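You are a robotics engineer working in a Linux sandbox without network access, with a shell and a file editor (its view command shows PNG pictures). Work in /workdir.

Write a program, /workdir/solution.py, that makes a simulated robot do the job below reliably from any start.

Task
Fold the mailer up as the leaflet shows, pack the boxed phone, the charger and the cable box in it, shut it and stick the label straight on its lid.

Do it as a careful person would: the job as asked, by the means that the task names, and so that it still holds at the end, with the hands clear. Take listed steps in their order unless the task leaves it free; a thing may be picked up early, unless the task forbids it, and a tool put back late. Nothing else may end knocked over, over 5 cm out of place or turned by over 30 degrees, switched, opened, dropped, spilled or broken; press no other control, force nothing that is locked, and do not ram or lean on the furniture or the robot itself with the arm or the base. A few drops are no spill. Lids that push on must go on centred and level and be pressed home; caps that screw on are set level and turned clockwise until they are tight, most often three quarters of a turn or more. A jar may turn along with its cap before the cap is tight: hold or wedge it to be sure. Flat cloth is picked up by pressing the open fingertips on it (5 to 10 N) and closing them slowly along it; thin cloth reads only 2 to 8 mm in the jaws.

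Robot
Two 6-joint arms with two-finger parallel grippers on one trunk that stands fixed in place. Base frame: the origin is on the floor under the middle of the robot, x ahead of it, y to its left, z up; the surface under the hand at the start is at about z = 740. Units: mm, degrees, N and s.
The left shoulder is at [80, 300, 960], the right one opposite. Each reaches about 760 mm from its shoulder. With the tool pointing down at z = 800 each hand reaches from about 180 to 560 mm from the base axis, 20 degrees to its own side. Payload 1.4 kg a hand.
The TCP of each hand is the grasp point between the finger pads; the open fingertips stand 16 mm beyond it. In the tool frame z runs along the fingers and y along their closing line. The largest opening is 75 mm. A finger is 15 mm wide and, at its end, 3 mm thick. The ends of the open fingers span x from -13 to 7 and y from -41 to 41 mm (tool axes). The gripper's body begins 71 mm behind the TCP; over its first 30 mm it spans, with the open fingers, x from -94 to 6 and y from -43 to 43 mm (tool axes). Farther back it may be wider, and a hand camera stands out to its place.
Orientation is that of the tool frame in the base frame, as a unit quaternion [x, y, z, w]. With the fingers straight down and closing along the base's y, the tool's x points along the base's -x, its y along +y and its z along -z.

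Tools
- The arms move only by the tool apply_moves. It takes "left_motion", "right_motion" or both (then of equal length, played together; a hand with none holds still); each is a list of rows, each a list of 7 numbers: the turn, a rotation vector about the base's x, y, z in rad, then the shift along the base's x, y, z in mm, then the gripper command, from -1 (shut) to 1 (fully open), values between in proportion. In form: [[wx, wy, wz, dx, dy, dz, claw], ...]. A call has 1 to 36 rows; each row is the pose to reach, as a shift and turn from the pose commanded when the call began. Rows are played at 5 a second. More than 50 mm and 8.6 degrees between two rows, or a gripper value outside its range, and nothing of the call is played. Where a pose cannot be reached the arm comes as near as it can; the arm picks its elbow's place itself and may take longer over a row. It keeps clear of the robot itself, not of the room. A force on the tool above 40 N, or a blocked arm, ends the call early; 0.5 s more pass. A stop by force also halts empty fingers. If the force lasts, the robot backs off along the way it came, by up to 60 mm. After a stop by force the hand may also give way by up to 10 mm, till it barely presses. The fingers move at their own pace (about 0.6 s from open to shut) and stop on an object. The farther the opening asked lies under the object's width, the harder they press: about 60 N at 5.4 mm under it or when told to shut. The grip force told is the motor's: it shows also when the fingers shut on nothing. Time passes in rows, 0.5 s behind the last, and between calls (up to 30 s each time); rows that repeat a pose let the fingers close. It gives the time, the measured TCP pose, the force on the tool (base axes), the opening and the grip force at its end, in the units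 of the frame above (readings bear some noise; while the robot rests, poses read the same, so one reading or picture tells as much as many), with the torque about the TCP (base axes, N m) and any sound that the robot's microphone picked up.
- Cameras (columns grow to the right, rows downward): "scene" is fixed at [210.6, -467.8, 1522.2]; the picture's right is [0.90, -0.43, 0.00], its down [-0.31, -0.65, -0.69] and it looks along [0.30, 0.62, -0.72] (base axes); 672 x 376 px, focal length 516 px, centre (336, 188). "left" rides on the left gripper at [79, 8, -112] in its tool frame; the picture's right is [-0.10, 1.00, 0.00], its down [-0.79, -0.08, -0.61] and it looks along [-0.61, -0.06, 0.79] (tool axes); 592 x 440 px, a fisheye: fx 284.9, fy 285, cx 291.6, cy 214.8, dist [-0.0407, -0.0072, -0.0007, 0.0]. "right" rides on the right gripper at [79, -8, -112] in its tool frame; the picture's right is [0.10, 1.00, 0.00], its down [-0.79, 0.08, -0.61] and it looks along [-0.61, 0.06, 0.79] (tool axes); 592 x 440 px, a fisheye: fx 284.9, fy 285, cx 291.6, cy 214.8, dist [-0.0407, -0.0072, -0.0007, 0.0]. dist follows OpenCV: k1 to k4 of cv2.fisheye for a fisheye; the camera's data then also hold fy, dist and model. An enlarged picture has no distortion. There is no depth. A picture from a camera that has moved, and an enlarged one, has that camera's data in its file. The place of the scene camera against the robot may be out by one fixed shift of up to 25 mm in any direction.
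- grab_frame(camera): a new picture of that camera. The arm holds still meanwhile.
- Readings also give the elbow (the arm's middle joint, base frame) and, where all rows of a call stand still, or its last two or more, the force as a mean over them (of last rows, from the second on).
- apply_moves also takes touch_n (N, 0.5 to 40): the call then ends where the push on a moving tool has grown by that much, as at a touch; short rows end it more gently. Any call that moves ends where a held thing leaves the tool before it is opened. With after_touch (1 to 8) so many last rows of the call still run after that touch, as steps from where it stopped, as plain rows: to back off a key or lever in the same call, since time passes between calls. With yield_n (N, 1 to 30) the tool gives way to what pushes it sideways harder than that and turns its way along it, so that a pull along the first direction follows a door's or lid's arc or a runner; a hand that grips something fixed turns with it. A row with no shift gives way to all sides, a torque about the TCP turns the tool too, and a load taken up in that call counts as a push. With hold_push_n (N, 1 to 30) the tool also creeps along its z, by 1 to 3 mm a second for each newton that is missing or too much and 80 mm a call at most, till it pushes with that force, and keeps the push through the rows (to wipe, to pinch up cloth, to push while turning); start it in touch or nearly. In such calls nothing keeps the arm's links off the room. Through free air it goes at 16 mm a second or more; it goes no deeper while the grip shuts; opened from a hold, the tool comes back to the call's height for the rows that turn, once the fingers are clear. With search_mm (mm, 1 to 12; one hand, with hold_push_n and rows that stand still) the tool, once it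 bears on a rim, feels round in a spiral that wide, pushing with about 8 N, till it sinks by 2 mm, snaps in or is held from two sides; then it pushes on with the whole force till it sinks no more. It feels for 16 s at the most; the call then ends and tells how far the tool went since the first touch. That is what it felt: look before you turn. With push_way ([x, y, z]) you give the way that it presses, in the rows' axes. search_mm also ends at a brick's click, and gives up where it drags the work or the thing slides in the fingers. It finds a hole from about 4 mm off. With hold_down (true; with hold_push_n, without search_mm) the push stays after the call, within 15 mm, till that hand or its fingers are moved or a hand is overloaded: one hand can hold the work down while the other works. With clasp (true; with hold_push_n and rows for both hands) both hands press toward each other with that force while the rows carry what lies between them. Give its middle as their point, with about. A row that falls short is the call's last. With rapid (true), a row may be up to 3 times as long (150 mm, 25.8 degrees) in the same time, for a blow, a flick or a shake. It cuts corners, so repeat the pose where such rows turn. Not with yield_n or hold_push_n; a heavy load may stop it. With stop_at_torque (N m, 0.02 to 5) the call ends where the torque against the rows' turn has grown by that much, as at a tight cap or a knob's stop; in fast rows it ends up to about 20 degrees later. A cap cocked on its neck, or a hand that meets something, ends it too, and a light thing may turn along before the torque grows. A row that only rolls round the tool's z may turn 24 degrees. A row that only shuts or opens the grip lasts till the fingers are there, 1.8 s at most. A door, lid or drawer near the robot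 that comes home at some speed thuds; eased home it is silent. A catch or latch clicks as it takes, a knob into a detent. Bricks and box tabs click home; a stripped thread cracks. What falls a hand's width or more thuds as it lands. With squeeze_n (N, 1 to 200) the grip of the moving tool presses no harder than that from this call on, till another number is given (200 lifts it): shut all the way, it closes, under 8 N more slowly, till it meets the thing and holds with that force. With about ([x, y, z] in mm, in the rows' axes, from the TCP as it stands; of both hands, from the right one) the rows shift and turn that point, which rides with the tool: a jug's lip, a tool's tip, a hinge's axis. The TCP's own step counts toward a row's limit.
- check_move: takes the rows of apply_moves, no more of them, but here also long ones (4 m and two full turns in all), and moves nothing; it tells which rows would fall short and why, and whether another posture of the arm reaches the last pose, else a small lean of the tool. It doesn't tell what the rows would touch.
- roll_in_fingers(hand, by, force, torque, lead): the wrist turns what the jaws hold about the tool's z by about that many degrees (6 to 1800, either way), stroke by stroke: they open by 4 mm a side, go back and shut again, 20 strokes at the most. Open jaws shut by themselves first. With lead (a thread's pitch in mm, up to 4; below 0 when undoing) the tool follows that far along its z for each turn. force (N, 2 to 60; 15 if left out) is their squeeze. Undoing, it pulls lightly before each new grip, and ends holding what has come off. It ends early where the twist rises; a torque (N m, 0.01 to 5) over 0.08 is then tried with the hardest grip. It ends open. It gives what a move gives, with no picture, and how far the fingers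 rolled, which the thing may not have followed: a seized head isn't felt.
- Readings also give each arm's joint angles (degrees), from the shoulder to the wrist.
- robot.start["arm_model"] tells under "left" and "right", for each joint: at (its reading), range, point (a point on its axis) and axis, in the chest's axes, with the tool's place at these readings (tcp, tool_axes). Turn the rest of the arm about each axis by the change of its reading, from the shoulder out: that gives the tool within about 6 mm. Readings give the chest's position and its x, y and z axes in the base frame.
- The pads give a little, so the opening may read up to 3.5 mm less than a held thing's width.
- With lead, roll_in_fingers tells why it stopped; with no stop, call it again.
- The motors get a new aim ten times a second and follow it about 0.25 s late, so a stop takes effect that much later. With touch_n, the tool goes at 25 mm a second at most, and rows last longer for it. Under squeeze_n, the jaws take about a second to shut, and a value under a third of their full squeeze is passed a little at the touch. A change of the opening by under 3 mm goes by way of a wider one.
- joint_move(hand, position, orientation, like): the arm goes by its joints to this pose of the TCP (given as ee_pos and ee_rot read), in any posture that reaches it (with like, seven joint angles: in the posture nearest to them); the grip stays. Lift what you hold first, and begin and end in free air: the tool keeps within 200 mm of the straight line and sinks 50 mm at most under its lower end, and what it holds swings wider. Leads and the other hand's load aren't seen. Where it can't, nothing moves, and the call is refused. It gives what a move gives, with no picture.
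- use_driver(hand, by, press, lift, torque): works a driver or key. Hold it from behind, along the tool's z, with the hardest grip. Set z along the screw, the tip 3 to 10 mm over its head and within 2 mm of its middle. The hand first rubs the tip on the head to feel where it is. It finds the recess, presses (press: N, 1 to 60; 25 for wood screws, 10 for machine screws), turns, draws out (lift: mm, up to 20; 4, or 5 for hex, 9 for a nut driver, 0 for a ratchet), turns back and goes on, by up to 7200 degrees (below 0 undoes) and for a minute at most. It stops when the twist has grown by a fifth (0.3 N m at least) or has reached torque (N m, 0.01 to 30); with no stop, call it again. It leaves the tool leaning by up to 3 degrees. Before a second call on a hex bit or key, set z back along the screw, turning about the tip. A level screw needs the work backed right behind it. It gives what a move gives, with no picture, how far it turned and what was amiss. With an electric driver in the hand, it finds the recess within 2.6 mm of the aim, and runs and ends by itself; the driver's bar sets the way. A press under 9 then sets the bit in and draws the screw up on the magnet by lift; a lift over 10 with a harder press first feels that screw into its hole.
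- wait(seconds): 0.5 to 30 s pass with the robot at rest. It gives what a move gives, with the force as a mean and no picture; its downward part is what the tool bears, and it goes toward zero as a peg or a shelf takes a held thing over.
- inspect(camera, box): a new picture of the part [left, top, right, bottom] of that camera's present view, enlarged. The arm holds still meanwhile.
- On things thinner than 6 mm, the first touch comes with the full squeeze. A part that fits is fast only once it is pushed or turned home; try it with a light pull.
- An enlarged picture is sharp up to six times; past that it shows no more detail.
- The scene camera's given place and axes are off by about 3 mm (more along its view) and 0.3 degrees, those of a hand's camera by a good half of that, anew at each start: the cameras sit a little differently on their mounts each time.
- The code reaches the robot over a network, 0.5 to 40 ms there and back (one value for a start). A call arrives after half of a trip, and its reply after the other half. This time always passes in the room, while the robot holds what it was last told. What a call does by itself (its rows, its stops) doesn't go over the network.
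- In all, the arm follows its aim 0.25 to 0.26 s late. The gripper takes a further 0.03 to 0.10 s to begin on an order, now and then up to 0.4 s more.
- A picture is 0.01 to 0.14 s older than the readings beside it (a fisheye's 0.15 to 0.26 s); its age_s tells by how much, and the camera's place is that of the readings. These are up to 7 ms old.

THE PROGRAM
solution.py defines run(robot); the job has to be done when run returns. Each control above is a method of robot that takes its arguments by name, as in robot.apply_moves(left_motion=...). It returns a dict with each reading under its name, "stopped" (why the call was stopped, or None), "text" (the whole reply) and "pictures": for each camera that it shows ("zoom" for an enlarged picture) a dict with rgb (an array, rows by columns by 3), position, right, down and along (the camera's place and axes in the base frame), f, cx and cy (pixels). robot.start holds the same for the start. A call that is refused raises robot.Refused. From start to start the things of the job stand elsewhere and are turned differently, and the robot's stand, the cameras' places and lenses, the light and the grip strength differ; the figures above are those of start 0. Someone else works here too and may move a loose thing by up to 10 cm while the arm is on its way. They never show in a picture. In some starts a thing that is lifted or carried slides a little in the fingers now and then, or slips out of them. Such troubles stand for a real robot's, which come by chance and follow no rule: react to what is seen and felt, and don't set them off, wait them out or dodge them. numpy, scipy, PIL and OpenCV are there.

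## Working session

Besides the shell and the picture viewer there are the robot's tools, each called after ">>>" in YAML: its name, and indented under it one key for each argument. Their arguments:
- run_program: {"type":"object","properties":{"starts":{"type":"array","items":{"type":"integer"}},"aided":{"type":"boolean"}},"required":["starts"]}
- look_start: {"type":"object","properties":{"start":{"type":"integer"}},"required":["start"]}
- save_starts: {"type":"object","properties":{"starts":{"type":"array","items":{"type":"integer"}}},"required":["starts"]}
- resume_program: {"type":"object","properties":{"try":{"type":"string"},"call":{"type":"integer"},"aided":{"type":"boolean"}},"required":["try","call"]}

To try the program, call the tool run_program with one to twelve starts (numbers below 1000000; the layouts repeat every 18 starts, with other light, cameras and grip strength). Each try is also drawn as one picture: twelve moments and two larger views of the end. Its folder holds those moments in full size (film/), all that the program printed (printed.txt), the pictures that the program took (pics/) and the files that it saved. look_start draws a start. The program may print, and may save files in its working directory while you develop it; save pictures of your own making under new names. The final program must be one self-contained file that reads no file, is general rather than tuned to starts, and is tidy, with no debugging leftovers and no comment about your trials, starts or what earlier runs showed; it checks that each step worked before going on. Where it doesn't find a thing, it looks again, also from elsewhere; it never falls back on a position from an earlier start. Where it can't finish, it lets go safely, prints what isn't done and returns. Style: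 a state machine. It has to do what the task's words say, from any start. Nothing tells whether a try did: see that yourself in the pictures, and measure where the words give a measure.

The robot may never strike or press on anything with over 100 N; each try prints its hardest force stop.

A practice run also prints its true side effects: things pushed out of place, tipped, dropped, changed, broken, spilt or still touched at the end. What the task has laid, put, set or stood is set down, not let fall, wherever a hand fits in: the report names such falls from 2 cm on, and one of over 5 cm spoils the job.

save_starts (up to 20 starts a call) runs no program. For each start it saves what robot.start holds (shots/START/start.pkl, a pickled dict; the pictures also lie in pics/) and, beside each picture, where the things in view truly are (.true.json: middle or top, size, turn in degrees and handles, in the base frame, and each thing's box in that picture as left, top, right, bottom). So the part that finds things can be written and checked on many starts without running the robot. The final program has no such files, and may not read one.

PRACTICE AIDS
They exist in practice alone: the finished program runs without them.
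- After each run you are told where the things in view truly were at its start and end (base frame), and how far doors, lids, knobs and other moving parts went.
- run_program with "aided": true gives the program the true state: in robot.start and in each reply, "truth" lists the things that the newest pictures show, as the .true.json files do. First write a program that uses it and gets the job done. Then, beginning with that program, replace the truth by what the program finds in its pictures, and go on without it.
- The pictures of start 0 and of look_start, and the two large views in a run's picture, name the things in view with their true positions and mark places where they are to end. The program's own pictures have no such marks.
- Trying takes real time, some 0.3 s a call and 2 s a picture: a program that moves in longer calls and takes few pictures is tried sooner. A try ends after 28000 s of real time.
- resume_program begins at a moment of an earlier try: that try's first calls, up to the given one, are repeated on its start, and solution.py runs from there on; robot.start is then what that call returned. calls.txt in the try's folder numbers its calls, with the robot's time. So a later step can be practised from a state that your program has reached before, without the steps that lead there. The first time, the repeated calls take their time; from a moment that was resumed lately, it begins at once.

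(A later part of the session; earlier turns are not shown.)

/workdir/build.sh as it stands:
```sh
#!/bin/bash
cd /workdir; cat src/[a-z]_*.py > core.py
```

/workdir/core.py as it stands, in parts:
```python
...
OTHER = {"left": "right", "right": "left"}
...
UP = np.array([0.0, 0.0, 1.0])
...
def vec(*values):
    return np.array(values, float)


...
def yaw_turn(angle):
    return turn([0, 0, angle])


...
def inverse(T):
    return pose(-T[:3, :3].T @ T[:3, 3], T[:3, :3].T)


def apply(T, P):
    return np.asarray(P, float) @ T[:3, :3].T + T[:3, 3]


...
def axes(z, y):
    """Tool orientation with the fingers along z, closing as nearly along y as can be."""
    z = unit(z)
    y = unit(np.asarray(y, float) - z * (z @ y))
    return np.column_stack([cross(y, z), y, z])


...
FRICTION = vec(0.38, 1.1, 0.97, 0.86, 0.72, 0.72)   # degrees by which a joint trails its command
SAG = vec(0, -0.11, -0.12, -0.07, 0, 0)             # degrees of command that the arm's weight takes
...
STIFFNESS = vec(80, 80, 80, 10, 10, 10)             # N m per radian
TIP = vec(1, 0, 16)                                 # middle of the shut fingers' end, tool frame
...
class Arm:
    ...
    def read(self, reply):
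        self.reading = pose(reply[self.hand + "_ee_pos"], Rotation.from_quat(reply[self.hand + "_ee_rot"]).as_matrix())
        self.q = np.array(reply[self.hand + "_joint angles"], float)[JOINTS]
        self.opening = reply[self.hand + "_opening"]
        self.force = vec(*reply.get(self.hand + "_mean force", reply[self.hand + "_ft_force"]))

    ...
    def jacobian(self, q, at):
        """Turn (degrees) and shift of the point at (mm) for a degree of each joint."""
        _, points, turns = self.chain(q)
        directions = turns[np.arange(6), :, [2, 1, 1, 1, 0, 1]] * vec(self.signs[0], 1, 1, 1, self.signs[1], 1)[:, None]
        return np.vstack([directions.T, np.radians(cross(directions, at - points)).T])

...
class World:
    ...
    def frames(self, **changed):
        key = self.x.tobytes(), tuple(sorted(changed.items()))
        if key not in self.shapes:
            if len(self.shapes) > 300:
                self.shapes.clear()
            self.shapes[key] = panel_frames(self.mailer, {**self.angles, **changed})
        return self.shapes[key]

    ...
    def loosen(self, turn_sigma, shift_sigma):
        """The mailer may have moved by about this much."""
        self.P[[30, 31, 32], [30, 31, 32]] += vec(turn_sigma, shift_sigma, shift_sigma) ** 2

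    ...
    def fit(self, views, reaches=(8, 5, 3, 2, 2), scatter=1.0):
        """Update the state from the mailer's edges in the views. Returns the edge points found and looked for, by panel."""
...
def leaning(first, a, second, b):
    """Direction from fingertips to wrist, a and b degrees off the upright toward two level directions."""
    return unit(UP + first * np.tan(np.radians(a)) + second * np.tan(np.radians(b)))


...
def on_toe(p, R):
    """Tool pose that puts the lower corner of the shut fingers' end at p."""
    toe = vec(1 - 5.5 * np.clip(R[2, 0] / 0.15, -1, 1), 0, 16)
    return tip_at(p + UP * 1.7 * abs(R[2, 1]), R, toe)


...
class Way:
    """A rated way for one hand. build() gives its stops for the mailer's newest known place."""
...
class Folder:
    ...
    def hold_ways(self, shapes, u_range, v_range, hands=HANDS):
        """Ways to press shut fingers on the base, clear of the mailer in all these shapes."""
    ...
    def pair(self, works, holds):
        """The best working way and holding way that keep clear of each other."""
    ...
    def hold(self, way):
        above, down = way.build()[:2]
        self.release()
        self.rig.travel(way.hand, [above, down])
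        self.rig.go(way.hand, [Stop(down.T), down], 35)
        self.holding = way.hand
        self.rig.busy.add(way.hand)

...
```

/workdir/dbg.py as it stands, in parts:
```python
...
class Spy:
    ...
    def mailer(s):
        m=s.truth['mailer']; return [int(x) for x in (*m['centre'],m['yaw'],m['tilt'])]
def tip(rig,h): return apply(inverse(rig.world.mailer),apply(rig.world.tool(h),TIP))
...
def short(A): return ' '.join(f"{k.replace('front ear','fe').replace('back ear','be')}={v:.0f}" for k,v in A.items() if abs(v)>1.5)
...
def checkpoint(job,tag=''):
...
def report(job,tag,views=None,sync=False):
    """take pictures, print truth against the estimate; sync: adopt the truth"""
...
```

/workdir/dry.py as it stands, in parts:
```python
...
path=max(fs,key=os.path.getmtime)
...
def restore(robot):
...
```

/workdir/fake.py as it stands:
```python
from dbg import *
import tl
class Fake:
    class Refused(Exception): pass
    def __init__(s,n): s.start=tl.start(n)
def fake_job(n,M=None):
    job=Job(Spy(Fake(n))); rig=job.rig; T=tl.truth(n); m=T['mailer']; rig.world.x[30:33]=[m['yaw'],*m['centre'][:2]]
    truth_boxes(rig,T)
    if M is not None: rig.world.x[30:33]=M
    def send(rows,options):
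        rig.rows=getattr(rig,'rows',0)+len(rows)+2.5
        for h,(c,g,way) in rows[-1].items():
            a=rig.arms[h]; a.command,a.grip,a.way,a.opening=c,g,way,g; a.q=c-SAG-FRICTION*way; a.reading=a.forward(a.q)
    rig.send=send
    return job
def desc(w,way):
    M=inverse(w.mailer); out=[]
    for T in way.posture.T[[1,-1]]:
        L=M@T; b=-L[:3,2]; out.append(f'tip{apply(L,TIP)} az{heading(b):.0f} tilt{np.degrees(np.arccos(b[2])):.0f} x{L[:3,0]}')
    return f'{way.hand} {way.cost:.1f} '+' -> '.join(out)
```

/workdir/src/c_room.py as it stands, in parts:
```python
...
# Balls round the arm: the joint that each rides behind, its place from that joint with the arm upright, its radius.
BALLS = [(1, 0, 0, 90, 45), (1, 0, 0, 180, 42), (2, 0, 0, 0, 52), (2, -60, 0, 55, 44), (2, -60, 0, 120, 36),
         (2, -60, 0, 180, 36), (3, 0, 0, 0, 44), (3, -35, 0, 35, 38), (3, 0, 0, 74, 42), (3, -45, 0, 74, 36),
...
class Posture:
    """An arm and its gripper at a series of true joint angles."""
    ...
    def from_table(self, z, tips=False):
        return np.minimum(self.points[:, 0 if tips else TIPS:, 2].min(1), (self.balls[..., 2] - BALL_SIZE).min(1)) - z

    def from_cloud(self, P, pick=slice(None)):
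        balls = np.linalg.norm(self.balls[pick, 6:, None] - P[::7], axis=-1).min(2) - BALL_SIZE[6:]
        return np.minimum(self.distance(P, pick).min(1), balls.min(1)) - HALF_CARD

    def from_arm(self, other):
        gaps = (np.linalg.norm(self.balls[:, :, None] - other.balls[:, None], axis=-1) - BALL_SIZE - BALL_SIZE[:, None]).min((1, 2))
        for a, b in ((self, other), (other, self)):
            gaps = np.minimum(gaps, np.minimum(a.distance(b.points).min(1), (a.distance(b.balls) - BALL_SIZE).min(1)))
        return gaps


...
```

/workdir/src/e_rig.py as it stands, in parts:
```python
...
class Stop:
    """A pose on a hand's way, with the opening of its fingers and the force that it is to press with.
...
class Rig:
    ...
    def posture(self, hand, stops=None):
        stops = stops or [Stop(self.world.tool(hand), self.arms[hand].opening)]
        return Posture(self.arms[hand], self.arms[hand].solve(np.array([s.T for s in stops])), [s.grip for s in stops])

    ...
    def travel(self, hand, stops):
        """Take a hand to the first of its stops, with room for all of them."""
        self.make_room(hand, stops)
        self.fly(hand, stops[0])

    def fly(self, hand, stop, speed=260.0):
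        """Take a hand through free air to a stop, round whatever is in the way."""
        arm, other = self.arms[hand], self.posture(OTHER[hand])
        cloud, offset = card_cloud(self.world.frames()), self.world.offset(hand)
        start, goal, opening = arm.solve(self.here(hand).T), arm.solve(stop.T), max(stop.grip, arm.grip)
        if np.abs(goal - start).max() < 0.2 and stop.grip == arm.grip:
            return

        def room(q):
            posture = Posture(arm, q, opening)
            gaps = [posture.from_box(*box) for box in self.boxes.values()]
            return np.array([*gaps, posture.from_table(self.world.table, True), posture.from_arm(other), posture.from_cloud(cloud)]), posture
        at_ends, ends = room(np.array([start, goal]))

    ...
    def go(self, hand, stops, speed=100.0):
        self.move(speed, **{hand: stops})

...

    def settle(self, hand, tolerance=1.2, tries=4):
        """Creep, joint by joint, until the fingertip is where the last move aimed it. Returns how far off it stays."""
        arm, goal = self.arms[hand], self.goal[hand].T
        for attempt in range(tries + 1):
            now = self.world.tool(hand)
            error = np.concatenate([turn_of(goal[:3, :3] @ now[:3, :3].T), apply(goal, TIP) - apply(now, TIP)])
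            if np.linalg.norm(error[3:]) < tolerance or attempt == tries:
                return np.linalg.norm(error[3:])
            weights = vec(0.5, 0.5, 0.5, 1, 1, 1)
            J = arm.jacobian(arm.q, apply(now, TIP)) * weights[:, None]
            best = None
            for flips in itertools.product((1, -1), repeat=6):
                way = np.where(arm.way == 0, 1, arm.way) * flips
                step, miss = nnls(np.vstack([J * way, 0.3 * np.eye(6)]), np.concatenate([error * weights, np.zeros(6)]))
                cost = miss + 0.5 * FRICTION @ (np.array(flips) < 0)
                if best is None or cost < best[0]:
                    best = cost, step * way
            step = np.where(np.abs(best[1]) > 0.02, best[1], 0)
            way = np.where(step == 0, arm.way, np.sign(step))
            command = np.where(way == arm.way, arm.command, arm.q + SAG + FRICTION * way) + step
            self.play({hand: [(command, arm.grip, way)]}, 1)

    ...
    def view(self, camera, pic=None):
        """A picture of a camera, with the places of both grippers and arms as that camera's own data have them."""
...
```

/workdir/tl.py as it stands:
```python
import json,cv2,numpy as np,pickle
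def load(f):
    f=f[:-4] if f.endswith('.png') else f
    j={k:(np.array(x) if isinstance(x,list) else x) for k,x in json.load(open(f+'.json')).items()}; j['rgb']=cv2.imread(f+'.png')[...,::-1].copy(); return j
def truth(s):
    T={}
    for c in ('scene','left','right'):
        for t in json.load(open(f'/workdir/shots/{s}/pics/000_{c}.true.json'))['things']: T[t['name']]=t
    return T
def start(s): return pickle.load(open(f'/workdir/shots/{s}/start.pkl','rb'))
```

```bash
cd /workdir && cat src/g_fold.py src/z_job.py dbg.py s_lift.py
```

```text
# ---------------------------------------------------------------- folding

def leaning(first, a, second, b):
    """Direction from fingertips to wrist, a and b degrees off the upright toward two level directions."""
    return unit(UP + first * np.tan(np.radians(a)) + second * np.tan(np.radians(b)))


def slanted(azimuth, tilt):
    return polar(azimuth) * np.sin(np.radians(tilt)) + UP * np.cos(np.radians(tilt))


def on_toe(p, R):
    """Tool pose that puts the lower corner of the shut fingers' end at p."""
    toe = vec(1 - 5.5 * np.clip(R[2, 0] / 0.15, -1, 1), 0, 16)
    return tip_at(p + UP * 1.7 * abs(R[2, 1]), R, toe)


def backed_off(stop, by, grip=None):
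    """The stop moved by a vector, or by so many millimetres back along the fingers."""
    shift = by if np.ndim(by) else -by * stop.T[:3, 2]
    return Stop(pose(stop.T[:3, 3] + shift, stop.T[:3, :3]), stop.grip if grip is None else grip, shape=stop.shape, touch=stop.touch)


class Way:
    """A rated way for one hand. build() gives its stops for the mailer's newest known place."""

    def __init__(self, hand, build, posture, cost):
        self.hand, self.build, self.posture, self.cost = hand, build, posture, cost


class Folder:
    """The handgrips that fold the mailer: one hand holds it down, the other works a panel."""

    HOLD_FORCE, EDGE_FORCE = 13.0, 5.0

    def __init__(self, rig):
        self.rig, self.world = rig, rig.world
        self.holding = None

    def ways(self, build, bounds, hands=HANDS, count=120, keep=8):
        """The best ways, for either hand and either roll, that build(flip, *x) -> (cost, stops) gives within bounds."""
        found, clouds = [], {}
        for hand, flip in itertools.product(hands, (1, -1)):
            def cost(x, hand=hand, flip=flip):
                own, stops = build(flip, *x)
                rated, posture = self.rig.rate(hand, stops, clouds)
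                return own + rated, Way(hand, lambda: build(flip, *x)[1], posture, own + rated)
            found += [way for cost, way in search(cost, bounds, self.rig.rng, count, keep) if cost < PROHIBITIVE]
        return sorted(found, key=lambda way: way.cost)

    def hold_ways(self, shapes, u_range, v_range, hands=HANDS):
        """Ways to press shut fingers on the base, clear of the mailer in all these shapes."""
        def build(flip, u, v, a, b, roll):
            M = self.world.mailer
            R = axes(-leaning(M[:3, 0], a, M[:3, 1], b), flip * polar(roll))
            T = on_toe(apply(M, (u, v, HALF_CARD)), R)
            down = [Stop(T, press=-self.HOLD_FORCE * UP, shape=shape, touch=("base",)) for shape in shapes]
            return (a * a + b * b) / 900 + (u / 70) ** 4 + (v / 40) ** 4, [backed_off(Stop(T, touch=("base",)), 14 * UP)] + down
        return self.ways(build, [u_range, v_range, (-40, 40), (-40, 40), (-90, 90)], hands, 100, 25)

    def pair(self, works, holds):
        """The best working way and holding way that keep clear of each other."""
        best, told = (PROHIBITIVE, None, None), {}
        for work in works:
            for hold in holds:
                if hold.hand != work.hand and work.cost + hold.cost < best[0]:
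                    held = Posture(self.rig.arms[hold.hand], hold.posture.q[-1], hold.posture.opening[-1])
                    cost = work.cost + hold.cost + shortfall(work.posture.from_arm(held), 6, 22)
                    if cost < best[0]:
                        for way, first in ((work, 0), (hold, -1)):
                            if way not in told:
                                told[way] = self.rig.commanded(way.hand, way.build()[first:])
                        cost += shortfall(told[work].from_arm(told[hold]), 12, 35)
                    if cost < best[0]:
                        best = cost, work, hold
        return best

    def hold(self, way):
        above, down = way.build()[:2]
        self.release()
        self.rig.travel(way.hand, [above, down])
        self.rig.go(way.hand, [Stop(down.T), down], 35)
        self.holding = way.hand
        self.rig.busy.add(way.hand)

    def release(self):
        if self.holding:
            down = self.rig.goal[self.holding] or self.rig.here(self.holding)
            self.rig.go(self.holding, [Stop(down.T), backed_off(down, 14 * UP)], 60)
        self.rig.busy.discard(self.holding)
        self.holding = None

    def lift_ways(self, name, edge, outward, root, angle):
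        """Ways to raise a flat panel by pushing on its cut edge, which runs from edge[0] to edge[1], and lifting.
        The panel turns by angle about the hinge root."""
        def build(flip, f, a, b):
            M = self.world.mailer
            at, out = vec(*edge[0], 0) * (1 - f) + vec(*edge[1], 0) * f, M[:3, :3] @ vec(*outward, 0)
            R = axes(-leaning(out, a, cross(UP, out), b), flip * out)
            touch = tuple(NAMES[k] for k in PANELS[root]["carries"])
            foot = apply(M, at - HALF_CARD * UP) + 2 * out
            stops = [Stop(on_toe(foot + 4 * out + 18 * UP, R), touch=touch), Stop(on_toe(foot + 3 * out + 5 * UP, R), touch=touch)]
            for part in (0, 0.5, 1):
                shape = {root: angle * part}
                p = apply(self.world.frames(**shape)[name], at) + 2 * out - HALF_CARD * UP
                stops.append(Stop(on_toe(p, R), press=-self.EDGE_FORCE * out, shape=shape, touch=touch))
            return ((a - 5) / 12) ** 2 + (b / 25) ** 2, stops + [backed_off(stops[-1], 20 * out)]
        return self.ways(build, [(0, 1), (-12, 20), (-40, 40)], count=50)

    def lift(self, way, outward):
        rig, hand = self.rig, way.hand
        _, near, foot, half, top, away = way.build()
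        out = self.world.mailer[:3, :3] @ vec(*outward, 0)
        rig.go(hand, [near], 60)
        rig.settle(hand, 1.2, 3)
        down, low = -4 * UP, backed_off(foot, -UP).T
        rig.go(hand, [backed_off(near, -6 * UP), Stop(backed_off(near, -6 * UP).T, press=down)], 30)
        rig.go(hand, [Stop(low, press=foot.press + down), Stop(low, press=foot.press)], 30)
        caught = (apply(self.world.tool(hand), TIP) - apply(low, TIP)) @ out > -7
        rig.go(hand, [half, top, Stop(top.T)] if caught else [Stop(rig.world.tool(hand) ), Stop(half.T)], 35)
        rig.go(hand, [away], 60)
        return caught

    def push_ways(self, name, along, overlap, last, force, hands=HANDS, first=None):
        """Ways to fold a panel to the angle last with the shut fingers. They bear on it overlap mm from its far edge,
        somewhere within the range along, measured on the hinge's axis."""
        world, panel = self.world, PANELS[name]
        first = world.angles[name] if first is None else first
        angles = np.linspace(first, last, int((last - first) / 22) + 2)
        parts = np.linspace(0, 1, len(angles))
        length = ((panel["poly"] - panel["hinge"][:2]) @ panel["out"][:2]).max()

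        def build(flip, at, azimuth, tilt, azimuth2, tilt2, roll, roll2):
            yaw, F = world.x[30], np.array([world.frames(**{name: a})[name] for a in angles])
            edge = F[:, :3, :3] @ (panel["hinge"] + panel["out"] * length + np.abs(panel["axis"]) * at) + F[:, :3, 3]
            p, away = edge - overlap * F[:, :3, :3] @ panel["out"], -F[:, :3, 2]
            under = away[:, 2] < -0.3
            p[under, 2] = np.maximum(edge[under, 2] - overlap, world.table + 4.5)
            away[under, 2] = 0
            away /= np.linalg.norm(away, axis=1)[:, None] + 1e-9
            R = np.array([axes(-slanted(yaw + azimuth, tilt) * (1 - f) - slanted(yaw + azimuth2, tilt2) * f,
                               flip * polar(yaw + roll + roll2 * f)) for f in parts])
            p, shift = self.bearing(F, name, p, R, away)
            stops = [Stop(tip_at(*place), 0, force * n, {name: a}, (name,)) for a, n, *place in zip(angles, F[:, :3, 2], p, R)]
            ready = backed_off(stops[0], 14 * away[0])
            slope = -(R[0, :, 2] @ away[0])
            cost = (abs(wrap(azimuth2 - azimuth)) * min(tilt, tilt2) / 60 + abs(tilt2 - tilt) + abs(roll2) / 2) / 100
            cost += ((shift[~under] / 12) ** 2).mean() * 3 + under[0] * 4 * (max(0.4 - slope, 0) ** 2 + (R[0, :, 0] @ away[0]) ** 2 / 4)
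            return cost + shortfall(p[:, 2] - world.table, 3, 4.4), [ready] + stops + [backed_off(stops[-1], 0)]
        return self.ways(build, [along, (-180, 180), (0, 60), (-180, 180), (0, 60), (-90, 90), (-100, 100)], hands)

    @staticmethod
    def bearing(F, name, p, R, away):
        """Fingertip places, moved from p along away, at which the gripper just touches a panel; how far they moved."""
        P = (CARD_POINTS[name] @ F[:, :3, :3].transpose(0, 2, 1) + (F[:, :3, 3] - p)[:, None]) @ R + TIP
        step, shift = np.einsum("ni,nij->nj", away, R)[:, None], np.full(len(p), 70.0)
        for _ in range(5):
            shift = np.maximum(shift - gripper_distance(P - step * shift[:, None, None], 0).min(1) + HALF_CARD, 3)
        return p + away * shift[:, None], shift

    def push(self, way, seconds=0):
        rig, hand = self.rig, way.hand
        ready, *stops, _ = way.build()
        rig.travel(hand, [ready] + stops)
        rig.go(hand, stops, 70)
        rig.settle(hand, 2.5, 2)
        if seconds:
            rig.take(rig.robot.wait(seconds=seconds))
        return [Stop(stop.T) for stop in stops]


class Job:
    def __init__(self, robot):
        self.rig = Rig(robot)
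        self.world = self.rig.world
        self.folder = Folder(self.rig)
from core import *
import core, pickle, json, os, glob, time
np.set_printoptions(precision=1,suppress=True,linewidth=170)
TN={'front wall':'front','back wall':'back','lid':'lid','tuck flap':'flap'}
for n,e in (('right','R'),('left','L')):
    TN.update({f'{n} front ear':'front ear'+e,f'{n} back ear':'back ear'+e,f'{n} lid wing':'wing'+e,f'{n} outer wall':'outer'+e,f'{n} wall top':'top'+e,f'{n} inner wall':'inner'+e})
def draw(pic,frames,scale=1):
    im=cv2.resize(pic['rgb'][...,::-1],None,fx=scale,fy=scale,interpolation=cv2.INTER_CUBIC)
    _,Q,X,kind=visible_edges(frames,pic['position'])
    for p,k in zip(project(Q,pic),kind):
        if np.abs(p).max()<2000: cv2.circle(im,(int((p[0]+.5)*scale*4-2),int((p[1]+.5)*scale*4-2)),3,[(0,0,255),(0,255,0),(255,0,0)][k],-1,cv2.LINE_AA,2)
    return im
class Spy:
    """wraps robot: keeps the newest truth, counts calls"""
    def __init__(s,robot,n=0,start=None):
        s.r=robot; s.start=start or robot.start; s.Refused=robot.Refused; s.truth={}; s.fresh={}; s.n=n; s.note(robot.start); s.last=robot.start
    def note(s,r):
        t=r.get('truth')
        if t is None: return
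        if isinstance(t,dict): t=t['things']
        s.fresh={x['name']:x for x in t}; s.truth.update(s.fresh)
    def __getattr__(s,k):
        f=getattr(s.r,k)
        def g(**kw):
            r=f(**kw); s.n+=1; s.note(r)
            if 'clock' in r: s.last=r
            if r.get('stopped'): print('STOPPED',s.n,r['stopped'])
            ex=[l for l in r['text'].splitlines() if not l.startswith(('left_','right_','left joints','right joints','chest','clock','taken','stops so far','stopped in')) and 'times; it has' not in l]
            if ex and k in('apply_moves','wait'): print('TEXT',s.n,ex)
            return r
        return g
    def angles(s,fresh=True): return {TN[n[7:]]:round(t['now']) for n,t in (s.fresh if fresh else s.truth).items() if n[7:] in TN}
    def mailer(s):
        m=s.truth['mailer']; return [int(x) for x in (*m['centre'],m['yaw'],m['tilt'])]
def tip(rig,h): return apply(inverse(rig.world.mailer),apply(rig.world.tool(h),TIP))
def lean(az,tilt,roll=0): return yaw_turn(az)@turn([0,-tilt,0])@yaw_turn(roll)@DOWN
def short(A): return ' '.join(f"{k.replace('front ear','fe').replace('back ear','be')}={v:.0f}" for k,v in A.items() if abs(v)>1.5)
SKIP=('shapes','robot','rig','world','arms','eyes','folder','holding_way')
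def parts(job): return {'job':job,'rig':job.rig,'world':job.rig.world,**job.rig.arms,**{k:v for k,v in vars(job).items() if k in('eyes','folder','packer')}}
def checkpoint(job,tag=''):
    r=job.rig.robot; os.makedirs('/workdir/ck',exist_ok=True)
    rep=job.rig.robot.wait(seconds=0.5); job.rig.take(rep)
    def ok(v):
        try: pickle.dumps(v); return True
        except Exception: return False
    st={n:{k:v for k,v in vars(o).items() if k not in SKIP and ok(v)} for n,o in parts(job).items()}
    key=np.array([rep['clock'],*rep['left_ee_pos'],*rep['right_ee_pos']])
    start={k:v for k,v in r.start.items() if k!='pictures'}; start['pictures']={c:{**p,'rgb':p['rgb'] if c=='scene' else None} for c,p in r.start['pictures'].items()}
    pickle.dump((st,r.n,r.truth,start),open('/workdir/ck/'+'_'.join(f'{x:.2f}' for x in key)+'.pkl','wb')); print(f'== CK {tag} call {r.n} t={rep["clock"]:.0f} cpu={time.process_time():.0f}')
def restore(robot,path=None):
    s=robot.start
    if path is None:
        if s['clock']<0.01: return Job(Spy(robot)),False
        key=np.array([s['clock'],*s['left_ee_pos'],*s['right_ee_pos']])
        fs=glob.glob('/workdir/ck/*.pkl'); d=[np.abs(np.array([float(x) for x in os.path.basename(f)[:-4].split('_')])-key).sum() for f in fs]
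        path=fs[int(np.argmin(d))]
        if min(d)>2: print('restore mismatch',min(d))
    st,n,truth,start=pickle.load(open(path,'rb'))
    spy=Spy(robot,n,start); spy.truth={**truth,**spy.truth}; job=Job(spy)
    for name,o in parts(job).items(): vars(o).update(st.get(name,{}))
    return job,True
def truth_boxes(rig,T=None):
    T=T or rig.robot.truth
    for n,k in (('boxed phone','phone'),('charger','charger'),('cable box','cable')):
        t=T[n]; rig.boxes[k]=pose(t['centre'],yaw_turn(t['yaw'])),vec(*t['size'])/2
    t=T['label']; L=pose([*t['centre'][:2],740+40],yaw_turn(t['yaw']))
    rig.boxes['feeder']=L@pose((0,29,0)),vec(60,71,40)
    far=card_cloud(panel_frames(rig.world.mailer,{}))[:,0].max()
    rig.boxes['leaflet']=pose(vec(far+25,0,740),turn([0,-50,0]))@pose((200,0,-10)),vec(200,300,10)
def calibrate(job):
    rig=job.rig; robot=rig.robot; w=rig.world
    m=robot.truth['mailer']; w.x[30:33]=[m['yaw'],*m['centre'][:2]]
    vs=[rig.view(c,robot.start['pictures'][c]) for c in ('left','right','scene')]
    for v in vs: w.aim(v,8 if v.camera!='scene' else 2)
    v=vs[2]; w.x[27:30]=cross(np.radians(v.rest[:3]),w.mailer[:3,3]-v.raw['position']); v.rest[:]=0
    f,s=w.fit(vs,(12,8,5,3,2,2))
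    c=apply(w.mailer,(0,30,0))*[1,1,0]+[10,0,0]
    for tilt,roll,p in ((25,50,(0,120,860)),(20,-40,(-40,110,850)),(30,0,(20,90,840))):
        rig.move(200,**{h:[Stop(pose(c+vec(*p)*[1,SIDE[h],1],lean(-35*SIDE[h],tilt,roll*SIDE[h])),0)] for h in HANDS})
        vs=[rig.view(c) for c in HANDS]
        for v in vs: w.aim(v,3)
        f,s=w.fit(vs)
    print('cal',f.sum(),s.sum(),w.x[30:34],robot.mailer())
    truth_boxes(rig)
NV=[0]
def report(job,tag,views=None,sync=False):
    """take pictures, print truth against the estimate; sync: adopt the truth"""
    rig=job.rig; r=rig.robot; w=rig.world; A={}; vs=[]
    for c in views or ('scene',):
        vs.append(rig.close_up(apply(w.mailer,(0,30,50)),150) if c=='scene' else rig.view(c)); A.update(r.angles())
    print(f'{tag} #{r.n} true: {short(A)} {r.mailer()} L{tip(rig,"left")} R{tip(rig,"right")}')
    for v in vs: v.maps=v.colour=None
    NV[0]+=1; pickle.dump((w.x.copy(),w.P.copy(),vs,r.angles(False),A,r.mailer(),r.start['arm_model']),open(f'look_{r.n:03d}.pkl','wb'))
    if sync:
        for k,v in A.items(): w.expect(k,v,1)
        m=r.mailer()
        if abs(m[0]-w.x[31])>5 or abs(m[1]-w.x[32])>5 or abs(wrap(m[3]-w.x[30]))>2: print('  mailer moved',w.x[30:33])
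    return A
import sys; sys.path.insert(0,'/workdir')
from dbg import *
from fake import desc
def run(robot):
    job,resumed=restore(robot); rig=job.rig; w=rig.world; f=job.folder; robot=rig.robot
    h='left'; A=rig.arms[h]; f.HOLD_FORCE=18
    H=f.hold_ways([{}],(-20,0),(15,35),('right',))
    def st(t): print(t,robot.fresh.get('mailer front wall',{}).get('now'),tip(rig,h),A.force@w.mailer[:3,:3],robot.mailer())
    M=w.mailer; out=M[:3,:3]@vec(0,-1,0)
    def S(v,z,fo=0,fz=0): return Stop(on_toe(apply(w.mailer,(-40,-116.3-2-v,z-1.5)),R),press=-fo*out-fz*UP)
    R=axes(-leaning(out,0,-M[:3,0],8),out); R=R if R[:,0]@M[:3,0]<0 else R@yaw_turn(180)
    R0=R; wk=Way(h,lambda:[S(0,0,8),S(0,30,8)],rig.posture(h,[S(0,0),S(0,30)]),0)
    c,_,b=f.pair([wk],H); print(c,desc(w,b)); f.hold(b)
    for F,a in ((5,12),(5,25),(8,12)):
        R=turn(cross(UP,out)*a)@R0
        rig.travel(h,[S(6,18)]); w.loosen(1,3); w.fit([rig.view(h)]); print(F,a)
        rig.go(h,[S(3,5)],60); rig.settle(h,1.5,3)
        rig.go(h,[S(3,-1),S(3,-1,0,4)],30); st('down')
        rig.go(h,[S(0,-1,F,4)],30); st('pushed')
        for z in (-1,2,5,8,12,17,30):
            rig.go(h,[S(-(59-np.sqrt(59**2-z*z)),z,F)],30); st(z)
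        rig.go(h,[Stop(rig.goal[h].T),S(15,35)],60); st('away')
        if robot.fresh['mailer front wall']['now']>3: break
    checkpoint(job,'lifted')
```

```bash
cd /workdir && ls v/ runs | head -80; cat fake.py dry.py
```

```text
runs:
002_start0
003_start0
004_start0
005_start10
005_start15
005_start7
006_start10
007_start10
008_start10
009_start10
009_start15
009_start7
010_start10
011_start10
012_start10
013_start10
014_start10
015_start13
016_start10
016_start13
017_start13
018_start13
019_start10
020_start10
021_start10
022_start10
023_start10
024_start10
025_start10
026_start10
027_start10
028_start13

v/:
a.png
a0.png
a1.png
b.png
lay0.png
lay1.png
from dbg import *
import tl
class Fake:
    class Refused(Exception): pass
    def __init__(s,n): s.start=tl.start(n)
def fake_job(n,M=None):
    job=Job(Spy(Fake(n))); rig=job.rig; T=tl.truth(n); m=T['mailer']; rig.world.x[30:33]=[m['yaw'],*m['centre'][:2]]
    truth_boxes(rig,T)
    if M is not None: rig.world.x[30:33]=M
    def send(rows,options):
        rig.rows=getattr(rig,'rows',0)+len(rows)+2.5
        for h,(c,g,way) in rows[-1].items():
            a=rig.arms[h]; a.command,a.grip,a.way,a.opening=c,g,way,g; a.q=c-SAG-FRICTION*way; a.reading=a.forward(a.q)
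    rig.send=send
    return job
def desc(w,way):
    M=inverse(w.mailer); out=[]
    for T in way.posture.T[[1,-1]]:
        L=M@T; b=-L[:3,2]; out.append(f'tip{apply(L,TIP)} az{heading(b):.0f} tilt{np.degrees(np.arccos(b[2])):.0f} x{L[:3,0]}')
    return f'{way.hand} {way.cost:.1f} '+' -> '.join(out)
"""dry run of solution.py from a checkpoint, kinematics only:  python dry.py RUN CALL"""
import sys,re,collections
from fake import *
import dbg
run,call=sys.argv[1],int(sys.argv[2])
t=float([l for l in open(f'runs/{run}/calls.txt') if l.split()[0]==str(call)][0].split()[1])
mt=1e12
fs=[f for f in glob.glob('ck/*.pkl') if abs(float(os.path.basename(f).split('_')[0])-t)<0.06 and os.path.getmtime(f)<mt+5]
path=max(fs,key=os.path.getmtime)
class R:
    Refused=Exception; start={'clock':1}
    def __getattr__(s,k): return lambda **kw: {'text':'','stopped':None}
real=dbg.restore
def restore(robot):
    job,_=real(R(),path); rig=job.rig
    def send(rows,options):
        for h,(c,g,way) in rows[-1].items():
            a=rig.arms[h]; a.command,a.grip,a.way,a.opening=c,g,way,g
            a.q=(a.solve(rig.goal[h].T)-rig.world.offset(h)+LASH*way) if rig.goal[h] else c-SAG-FRICTION*way; a.reading=a.forward(a.q)
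        P=[Posture(a,np.array([r[h][0] if h in r else a.command for r in rows]),0) for h,a in rig.arms.items()]; g=P[0].from_arm(P[1]).min()
        if g<15: print('   dry: arms',g)
    rig.send=send; rig.take=lambda r:None; rig.view=lambda *a,**k:None; rig.close_up=rig.view; rig.settle=lambda *a,**k:0
    rig.world.fit=lambda *a,**k:(np.ones(len(NAMES))*20,np.ones(len(NAMES))*20)
    rig.robot.fresh=collections.defaultdict(lambda:{'now':0},rig.robot.truth); rig.robot.note=lambda r:None
    return job,True
dbg.restore=restore; dbg.checkpoint=lambda *a:None; dbg.report=lambda job,tag,*a,**k:(print(tag),collections.defaultdict(lambda:20))[1]
import runpy; runpy.run_path('solution.py')['run'](None); print('dry ok',time.process_time())
```

View /workdir/v/lay0.png

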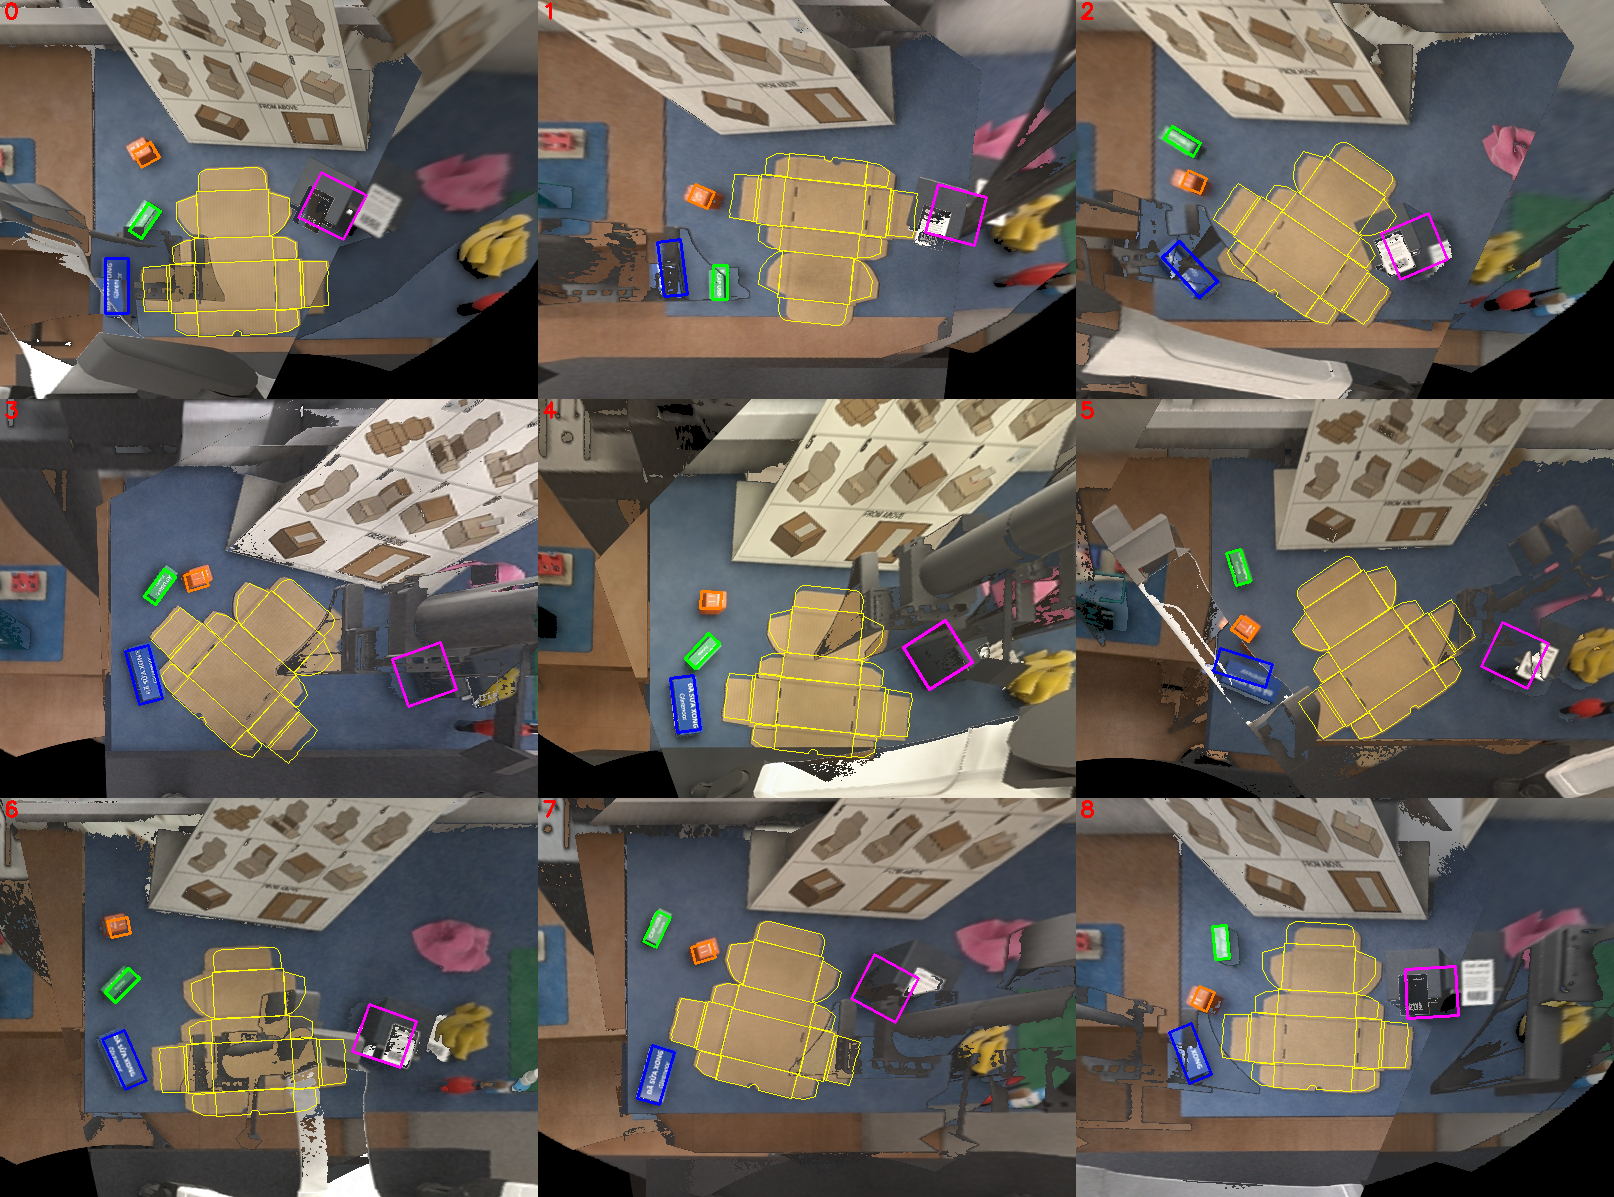

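```bash
cd /workdir && python - <<'E'
import re
p='src/e_rig.py'; s=open(p).read()
s=s.replace("""        arm, other = self.arms[hand], self.posture(OTHER[hand])
        cloud, offset""","""        arm, other = self.arms[hand], self.posture(OTHER[hand])
        told = Posture(self.arms[OTHER[hand]], self.arms[OTHER[hand]].command, other.opening[0])
        cloud, offset""")
s=s.replace("""            return np.array([*gaps, posture.from_table(self.world.table, True), posture.from_arm(other), posture.from_cloud(cloud)]), posture
""","""            gaps += [posture.from_arm(other), Posture(arm, q - offset, opening).from_arm(told) - 20]
            return np.array([*gaps, posture.from_table(self.world.table, True), posture.from_cloud(cloud)]), posture
""")
open(p,'w').write(s)
p='src/c_room.py'; s=open(p).read()
s=s.replace("(2, -60, 0, 55, 44)","(2, -60, 0, 55, 50)")
open(p,'w').write(s)
E
./build.sh; cp s_lift.py solution.py; python dry.py 025_start10 10 2>&1 | cut -c1-150 | grep -v "^[0-9-]* 0 " | head -30
```

```text
3.61535200421499 right 0.4 tip[-24.3  15.5   3.2] az41 tilt18 x[-0.9 -0.4  0.3] -> tip[-24.3  15.5   3.2] az41 tilt18 x[-0.9 -0.4  0.3]
5 12
down 0.0 [ -35.  -121.4   -1.5] [-2.4 -6.1  0.6] [359, -2, 741, -91, 0]
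pushed 0.0 [ -35.  -118.4   -1.5] [-2.4 -6.1  0.6] [359, -2, 741, -91, 0]
-1 0.0 [ -35.  -118.4   -1.5] [-2.4 -6.1  0.6] [359, -2, 741, -91, 0]
2 0.0 [ -35.  -118.4    1.5] [-2.4 -6.1  0.6] [359, -2, 741, -91, 0]
5 0.0 [ -35.  -118.2    4.5] [-2.4 -6.1  0.6] [359, -2, 741, -91, 0]
8 0.0 [ -35.  -117.9    7.5] [-2.4 -6.1  0.6] [359, -2, 741, -91, 0]
12 0.0 [ -35.  -117.2   11.5] [-2.4 -6.1  0.6] [359, -2, 741, -91, 0]
17 0.0 [ -35.  -115.9   16.5] [-2.4 -6.1  0.6] [359, -2, 741, -91, 0]
30 0.0 [ -35.  -110.2   29.5] [-2.4 -6.1  0.6] [359, -2, 741, -91, 0]
away 0.0 [ -35.  -133.4   34.5] [-2.4 -6.1  0.6] [359, -2, 741, -91, 0]
5 25
down 0.0 [ -35.4 -121.6   -1.2] [-2.4 -6.1  0.6] [359, -2, 741, -91, 0]
pushed 0.0 [ -35.4 -118.6   -1.2] [-2.4 -6.1  0.6] [359, -2, 741, -91, 0]
-1 0.0 [ -35.4 -118.6   -1.2] [-2.4 -6.1  0.6] [359, -2, 741, -91, 0]
2 0.0 [ -35.4 -118.5    1.8] [-2.4 -6.1  0.6] [359, -2, 741, -91, 0]
5 0.0 [ -35.4 -118.4    4.8] [-2.4 -6.1  0.6] [359, -2, 741, -91, 0]
8 0.0 [ -35.4 -118.     7.8] [-2.4 -6.1  0.6] [359, -2, 741, -91, 0]
12 0.0 [ -35.4 -117.3   11.8] [-2.4 -6.1  0.6] [359, -2, 741, -91, 0]
17 0.0 [ -35.4 -116.1   16.8] [-2.4 -6.1  0.6] [359, -2, 741, -91, 0]
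30 0.0 [ -35.4 -110.4   29.8] [-2.4 -6.1  0.6] [359, -2, 741, -91, 0]
away 0.0 [ -35.4 -133.6   34.8] [-2.4 -6.1  0.6] [359, -2, 741, -91, 0]
8 12
down 0.0 [ -35.  -121.4   -1.5] [-2.4 -6.1  0.6] [359, -2, 741, -91, 0]
pushed 0.0 [ -35.  -118.4   -1.5] [-2.4 -6.1  0.6] [359, -2, 741, -91, 0]
-1 0.0 [ -35.  -118.4   -1.5] [-2.4 -6.1  0.6] [359, -2, 741, -91, 0]
2 0.0 [ -35.  -118.4    1.5] [-2.4 -6.1  0.6] [359, -2, 741, -91, 0]
5 0.0 [ -35.  -118.2    4.5] [-2.4 -6.1  0.6] [359, -2, 741, -91, 0]
8 0.0 [ -35.  -117.9    7.5] [-2.4 -6.1  0.6] [359, -2, 741, -91, 0]
```

>>> resume_program:
  try: "025_start10"
  call: 10
  aided: true

```text
start 10: the program crashed; ended at 39 s after 19 calls; force stops 0; side effects: wm box is still touched; picture: runs/029_start10/film.png
truly, at the start (base frame, mm): mailer middle [359.0, -2.0, 741.0], turned -91.0 degrees; boxed phone middle [293.0, 288.0, 750.0], turned -84.0 degrees; mailer inside top [363.0, -2.0, 743.0], turned -91.0 degrees; charger middle [450.0, 286.0, 753.0], turned 91.0 degrees; cable box middle [505.0, 185.0, 749.0], turned 11.0 degrees; label middle [465.0, -295.0, 815.0], turned -103.0 degrees; mailer right outer wall middle [357.0, -128.0, 741.0], turned to -0.0 degrees (shut 90.0, open 0.0); mailer left inner wall middle [363.0, 190.0, 741.0], turned to 0.0 degrees (shut 90.0, open 0.0); mailer right front ear middle [272.0, -118.0, 741.0], turned to -0.0 degrees (shut 90.0, open 0.0); mailer right wall top middle [357.0, -160.0, 741.0], turned to 0.0 degrees (shut 90.0, open 0.0); mailer left wall top middle [362.0, 157.0, 741.0], turned to 0.0 degrees (shut 90.0, open 0.0); mailer front wall middle [273.0, 0.0, 741.0], turned to 0.0 degrees (shut 90.0, open 0.0); mailer right inner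 wall middle [356.0, -193.0, 741.0], turned to 0.0 degrees (shut 90.0, open 0.0); mailer left outer wall middle [362.0, 124.0, 741.0], turned to -0.0 degrees (shut 90.0, open 0.0); mailer left front ear middle [276.0, 118.0, 741.0], turned to -0.0 degrees (shut 90.0, open 0.0); mailer right back ear middle [443.0, -121.0, 741.0], turned to 0.0 degrees (shut 90.0, open 0.0)
truly, at the end (base frame, mm): mailer middle [360.0, -1.0, 741.0], turned -91.0 degrees; mailer inside top [364.0, -2.0, 743.0], turned -91.0 degrees; charger middle [450.0, 286.0, 753.0], turned 91.0 degrees; cable box middle [505.0, 185.0, 749.0], turned 11.0 degrees; label middle [465.0, -295.0, 815.0], turned -103.0 degrees; mailer back wall middle [447.0, -3.0, 741.0], turned to 0.0 degrees (shut 90.0, open 0.0); mailer front wall middle [273.0, 0.0, 742.0], turned to 0.2 degrees (shut 90.0, open 0.0); mailer left front ear middle [276.0, 118.0, 742.0], turned to 0.0 degrees (shut 90.0, open 0.0); mailer left outer wall middle [362.0, 125.0, 741.0], turned to 0.0 degrees (shut 90.0, open 0.0); mailer left back ear middle [447.0, 115.0, 741.0], turned to 0.0 degrees (shut 90.0, open 0.0); mailer left wall top middle [363.0, 157.0, 742.0], turned to -0.0 degrees (shut 90.0, open 0.0); mailer right outer wall middle [357.0, -127.0, 741.0], turned to 0.0 degrees (shut 90.0, open 0.0); mailer right back ear middle [443.0, -121.0, 742.0], turned to 0.0 degrees (shut 90.0, open 0.0); mailer lid middle [532.0, -5.0, 742.0], turned to -0.0 degrees (shut 90.0, open 0.0); mailer right front ear middle [272.0, -118.0, 742.0], turned to 0.0 degrees (shut 90.0, open 0.0); mailer left lid wing middle [535.0, 102.0, 742.0], turned to 0.0 degrees (shut 90.0, open 0.0)
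truly, parts that move: mailer right outer wall turns from 90 (shut) to 0 (open) degrees: -0 at the start, -0 to -0 on the way, 0 at the end; mailer left inner wall turns from 90 (shut) to 0 (open) degrees: 0 at the start, 0 to 0 on the way, 0 at the end; mailer right front ear turns from 90 (shut) to 0 (open) degrees: -0 at the start, -0 to -0 on the way, 0 at the end; mailer right wall top turns from 90 (shut) to 0 (open) degrees: 0 at the start, 0 to 0 on the way, 0 at the end; mailer left wall top turns from 90 (shut) to 0 (open) degrees: 0 at the start, 0 to 0 on the way, -0 at the end; mailer front wall turns from 90 (shut) to 0 (open) degrees: 0 at the start, 0 to 5.4 on the way, 0.2 at the end; mailer right inner wall turns from 90 (shut) to 0 (open) degrees: 0 at the start, 0 to 0 on the way, 0 at the end; mailer left outer wall turns from 90 (shut) to 0 (open) degrees: -0 at the start, -0 to -0 on the way, 0 at the end
3.61535200421499 right 0.4 tip[-24.3  15.5   3.2] az41 tilt18 x[-0.9 -0.4  0.3] -> tip[-24.3  15.5   3.2] az41 tilt18 x[-0.9 -0.4  0.3]
5 12
down -0.0 [ -34.4 -121.3    0.4] [-6.4 -4.   7.1] [359, -2, 741, -91, 0]
pushed -0.0 [ -34.2 -119.4    0.6] [ -4.4 -11.3   8.8] [359, -2, 741, -91, 0]
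-1 0.0 [ -33.8 -119.1    0.9] [ -3.4 -10.9   5.4] [359, -2, 741, -91, 0]
2 0.9 [ -32.3 -118.1    1.6] [-0.5 -7.2 -4.2] [359, -2, 741, -91, 0]
5 2.9 [ -32.3 -117.9    4. ] [ 0.8 -6.6 -5. ] [360, -2, 741, -91, 0]
8 5.4 [ -32.5 -117.5    6.6] [ 0.2 -7.1 -5.7] [360, -1, 741, -91, 0]
12 0.2 [-28.  -90.4  23.8] [ 0.2 -1.1 -3.4] [360, -1, 741, -91, 0]
17 0.2 [-26.9 -88.1  27.1] [ 0.9 -1.5 -3.8] [360, -1, 741, -91, 0]
30 0.2 [-26.3 -82.8  40.1] [ 1.6 -1.3 -4.1] [360, -1, 741, -91, 0]
away 0.2 [ -38.1 -133.9   34.7] [ 3.8  2.2 -2.8] [360, -1, 741, -91, 0]
TEXT 29 ["left hand out of reach, approached as far as the arm can: row 1 (row 1: the arm would meet the robot's body; short by 16.0 mm and 5.0 degrees)"]
Traceback (most recent call last):
  File "solution.py", line 16, in run
    rig.travel(h,[S(6,18)]); w.loosen(1,3); w.fit([rig.view(h)]); print(F,a)
    ~~~~~~~~~~^^^^^^^^^^^^^
  File "/workdir/core.py", line 909, in travel
    self.fly(hand, stops[0])
    ~~~~~~~~^^^^^^^^^^^^^^^^
  File "/workdir/core.py", line 946, in fly
    self.follow({hand: [Stop(T, stop.grip) for T in arm.forward(q)]})
    ~~~~~~~~~~~^^^^^^^^^^^^^^^^^^^^^^^^^^^^^^^^^^^^^^^^^^^^^^^^^^^^^^
  File "/workdir/core.py", line 993, in follow
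    self.play(plans, hold)
    ~~~~~~~~~^^^^^^^^^^^^^
  File "/workdir/core.py", line 1032, in play
    self.send(rows[first:first + 36], options)
    ~~~~~~~~~^^^^^^^^^^^^^^^^^^^^^^^^^^^^^^^^^
  File "/workdir/core.py", line 1053, in send
    raise Trouble(f"the move was stopped: {reply['stopped'] or 'out of reach'}")
core.Trouble: the move was stopped: out of reach
```

```bash
cd /workdir && python - <<'E'
p='src/e_rig.py'; s=open(p).read()
s=s.replace('''    def settle(self, hand''','''    def felt(self, hand):
        """The force with which the fingertip presses, from how far the joints trail their command."""
        arm = self.arms[hand]
        give = np.degrees(np.degrees(arm.jacobian(arm.q, apply(arm.reading, TIP))[3:].T) / 1000 / STIFFNESS[:, None])
        doubt = vec(0.15, 0.35, 0.35, 0.25, 0.2, 0.2)
        return np.linalg.lstsq(give / doubt[:, None], (arm.command - arm.q - SAG - FRICTION * arm.way) / doubt, rcond=None)[0]

    def settle(self, hand''')
open(p,'w').write(s)
E
./build.sh
cat > solution.py <<'E'
import sys; sys.path.insert(0,'/workdir')
from dbg import *
from fake import desc
def run(robot):
    job,resumed=restore(robot); rig=job.rig; w=rig.world; f=job.folder; robot=rig.robot
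    h='left'; A=rig.arms[h]; f.HOLD_FORCE=18
    H=f.hold_ways([{}],(0,30),(-10,10),('right',))
    def st(t): print(t,short({k:robot.fresh.get('mailer '+n,{}).get('now',0) for k,n in (('o','left outer wall'),('t','left wall top'),('i','left inner wall'),('fe','left front ear'),('f','front wall'))}),'tip',tip(rig,h),'F',rig.felt(h)@w.mailer[:3,:3],*robot.mailer())
    M=w.mailer; out=M[:3,:3]@vec(-1,0,0)
    R=axes(-leaning(out,10,-M[:3,1],8),out); R=R if R[:,0]@M[:3,1]<0 else R@yaw_turn(180)
    def S(u,z,fo=0,fz=0,v=0): return Stop(on_toe(apply(w.mailer,(-u,v,z-1.5)),R),press=-fo*out-fz*UP)
    wk=Way(h,lambda:[S(220,0,8),S(130,60,8)],rig.posture(h,[S(220,0),S(130,60)]),0)
    c,_,b=f.pair([wk],H); print(c,desc(w,b)); f.hold(b)
    rig.travel(h,[S(227,18)]); w.loosen(1,3); w.fit([rig.view(h)]); report(job,'a')
    rig.go(h,[S(224,5)],60); rig.settle(h,1.5,3)
    rig.go(h,[S(224,-1),S(224,-1,0,4)],30); st('down')
    rig.go(h,[S(221,-1,5,4)],30); st('pushed')
    def edge(a): return apply(w.frames(outerL=a,topL=a*.5,innerL=a*.45)['innerL'],(-218.8,0,0))
    for a in (0,2,5,8,12,16,20,25):
        e=apply(inverse(w.mailer),edge(a))
        rig.go(h,[S(-e[0]+2,e[2]-1,5)],30); st(a)
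    rig.go(h,[Stop(rig.goal[h].T),S(235,70)],60); st('away')
    report(job,'b',sync=True)
    checkpoint(job,'side')
E
python dry.py 025_start10 10 2>&1 | cut -c1-150 | head -30
```

```text
0.05031098554301792 right 0.1 tip[11.3  2.2  1.9] az83 tilt7 x[-0.7 -0.7  0.1] -> tip[11.3  2.2  1.9] az83 tilt7 x[-0.7 -0.7  0.1]
a
down  tip [-224.     5.1   -1.5] F [ 0. -0. -4.] 359 -2 741 -91 0
pushed  tip [-221.     5.1   -1.5] F [ 5.  0. -4.] 359 -2 741 -91 0
0  tip [-220.8    5.1   -1.5] F [ 5.   0.1 -0. ] 359 -2 741 -91 0
2  tip [-220.6    5.1    4.8] F [ 5.   0.1 -0. ] 359 -2 741 -91 0
5  tip [-219.7    5.1   14.1] F [ 5.   0.1 -0. ] 359 -2 741 -91 0
8  tip [-218.     5.1   23.4] F [ 5.   0.1 -0. ] 359 -2 741 -91 0
12  tip [-214.5    5.1   35.4] F [ 5.   0.1 -0. ] 359 -2 741 -91 0
16  tip [-209.7    5.1   46.9] F [ 5.   0.1 -0. ] 359 -2 741 -91 0
20  tip [-203.7    5.1   57.8] F [ 5.   0.1 -0. ] 359 -2 741 -91 0
25  tip [-194.5    5.1   70.2] F [ 5.   0.1 -0. ] 359 -2 741 -91 0
away  tip [-235.     5.1   69.5] F [-0.  0.  0.] 359 -2 741 -91 0
b
dry ok 1.137662709
```

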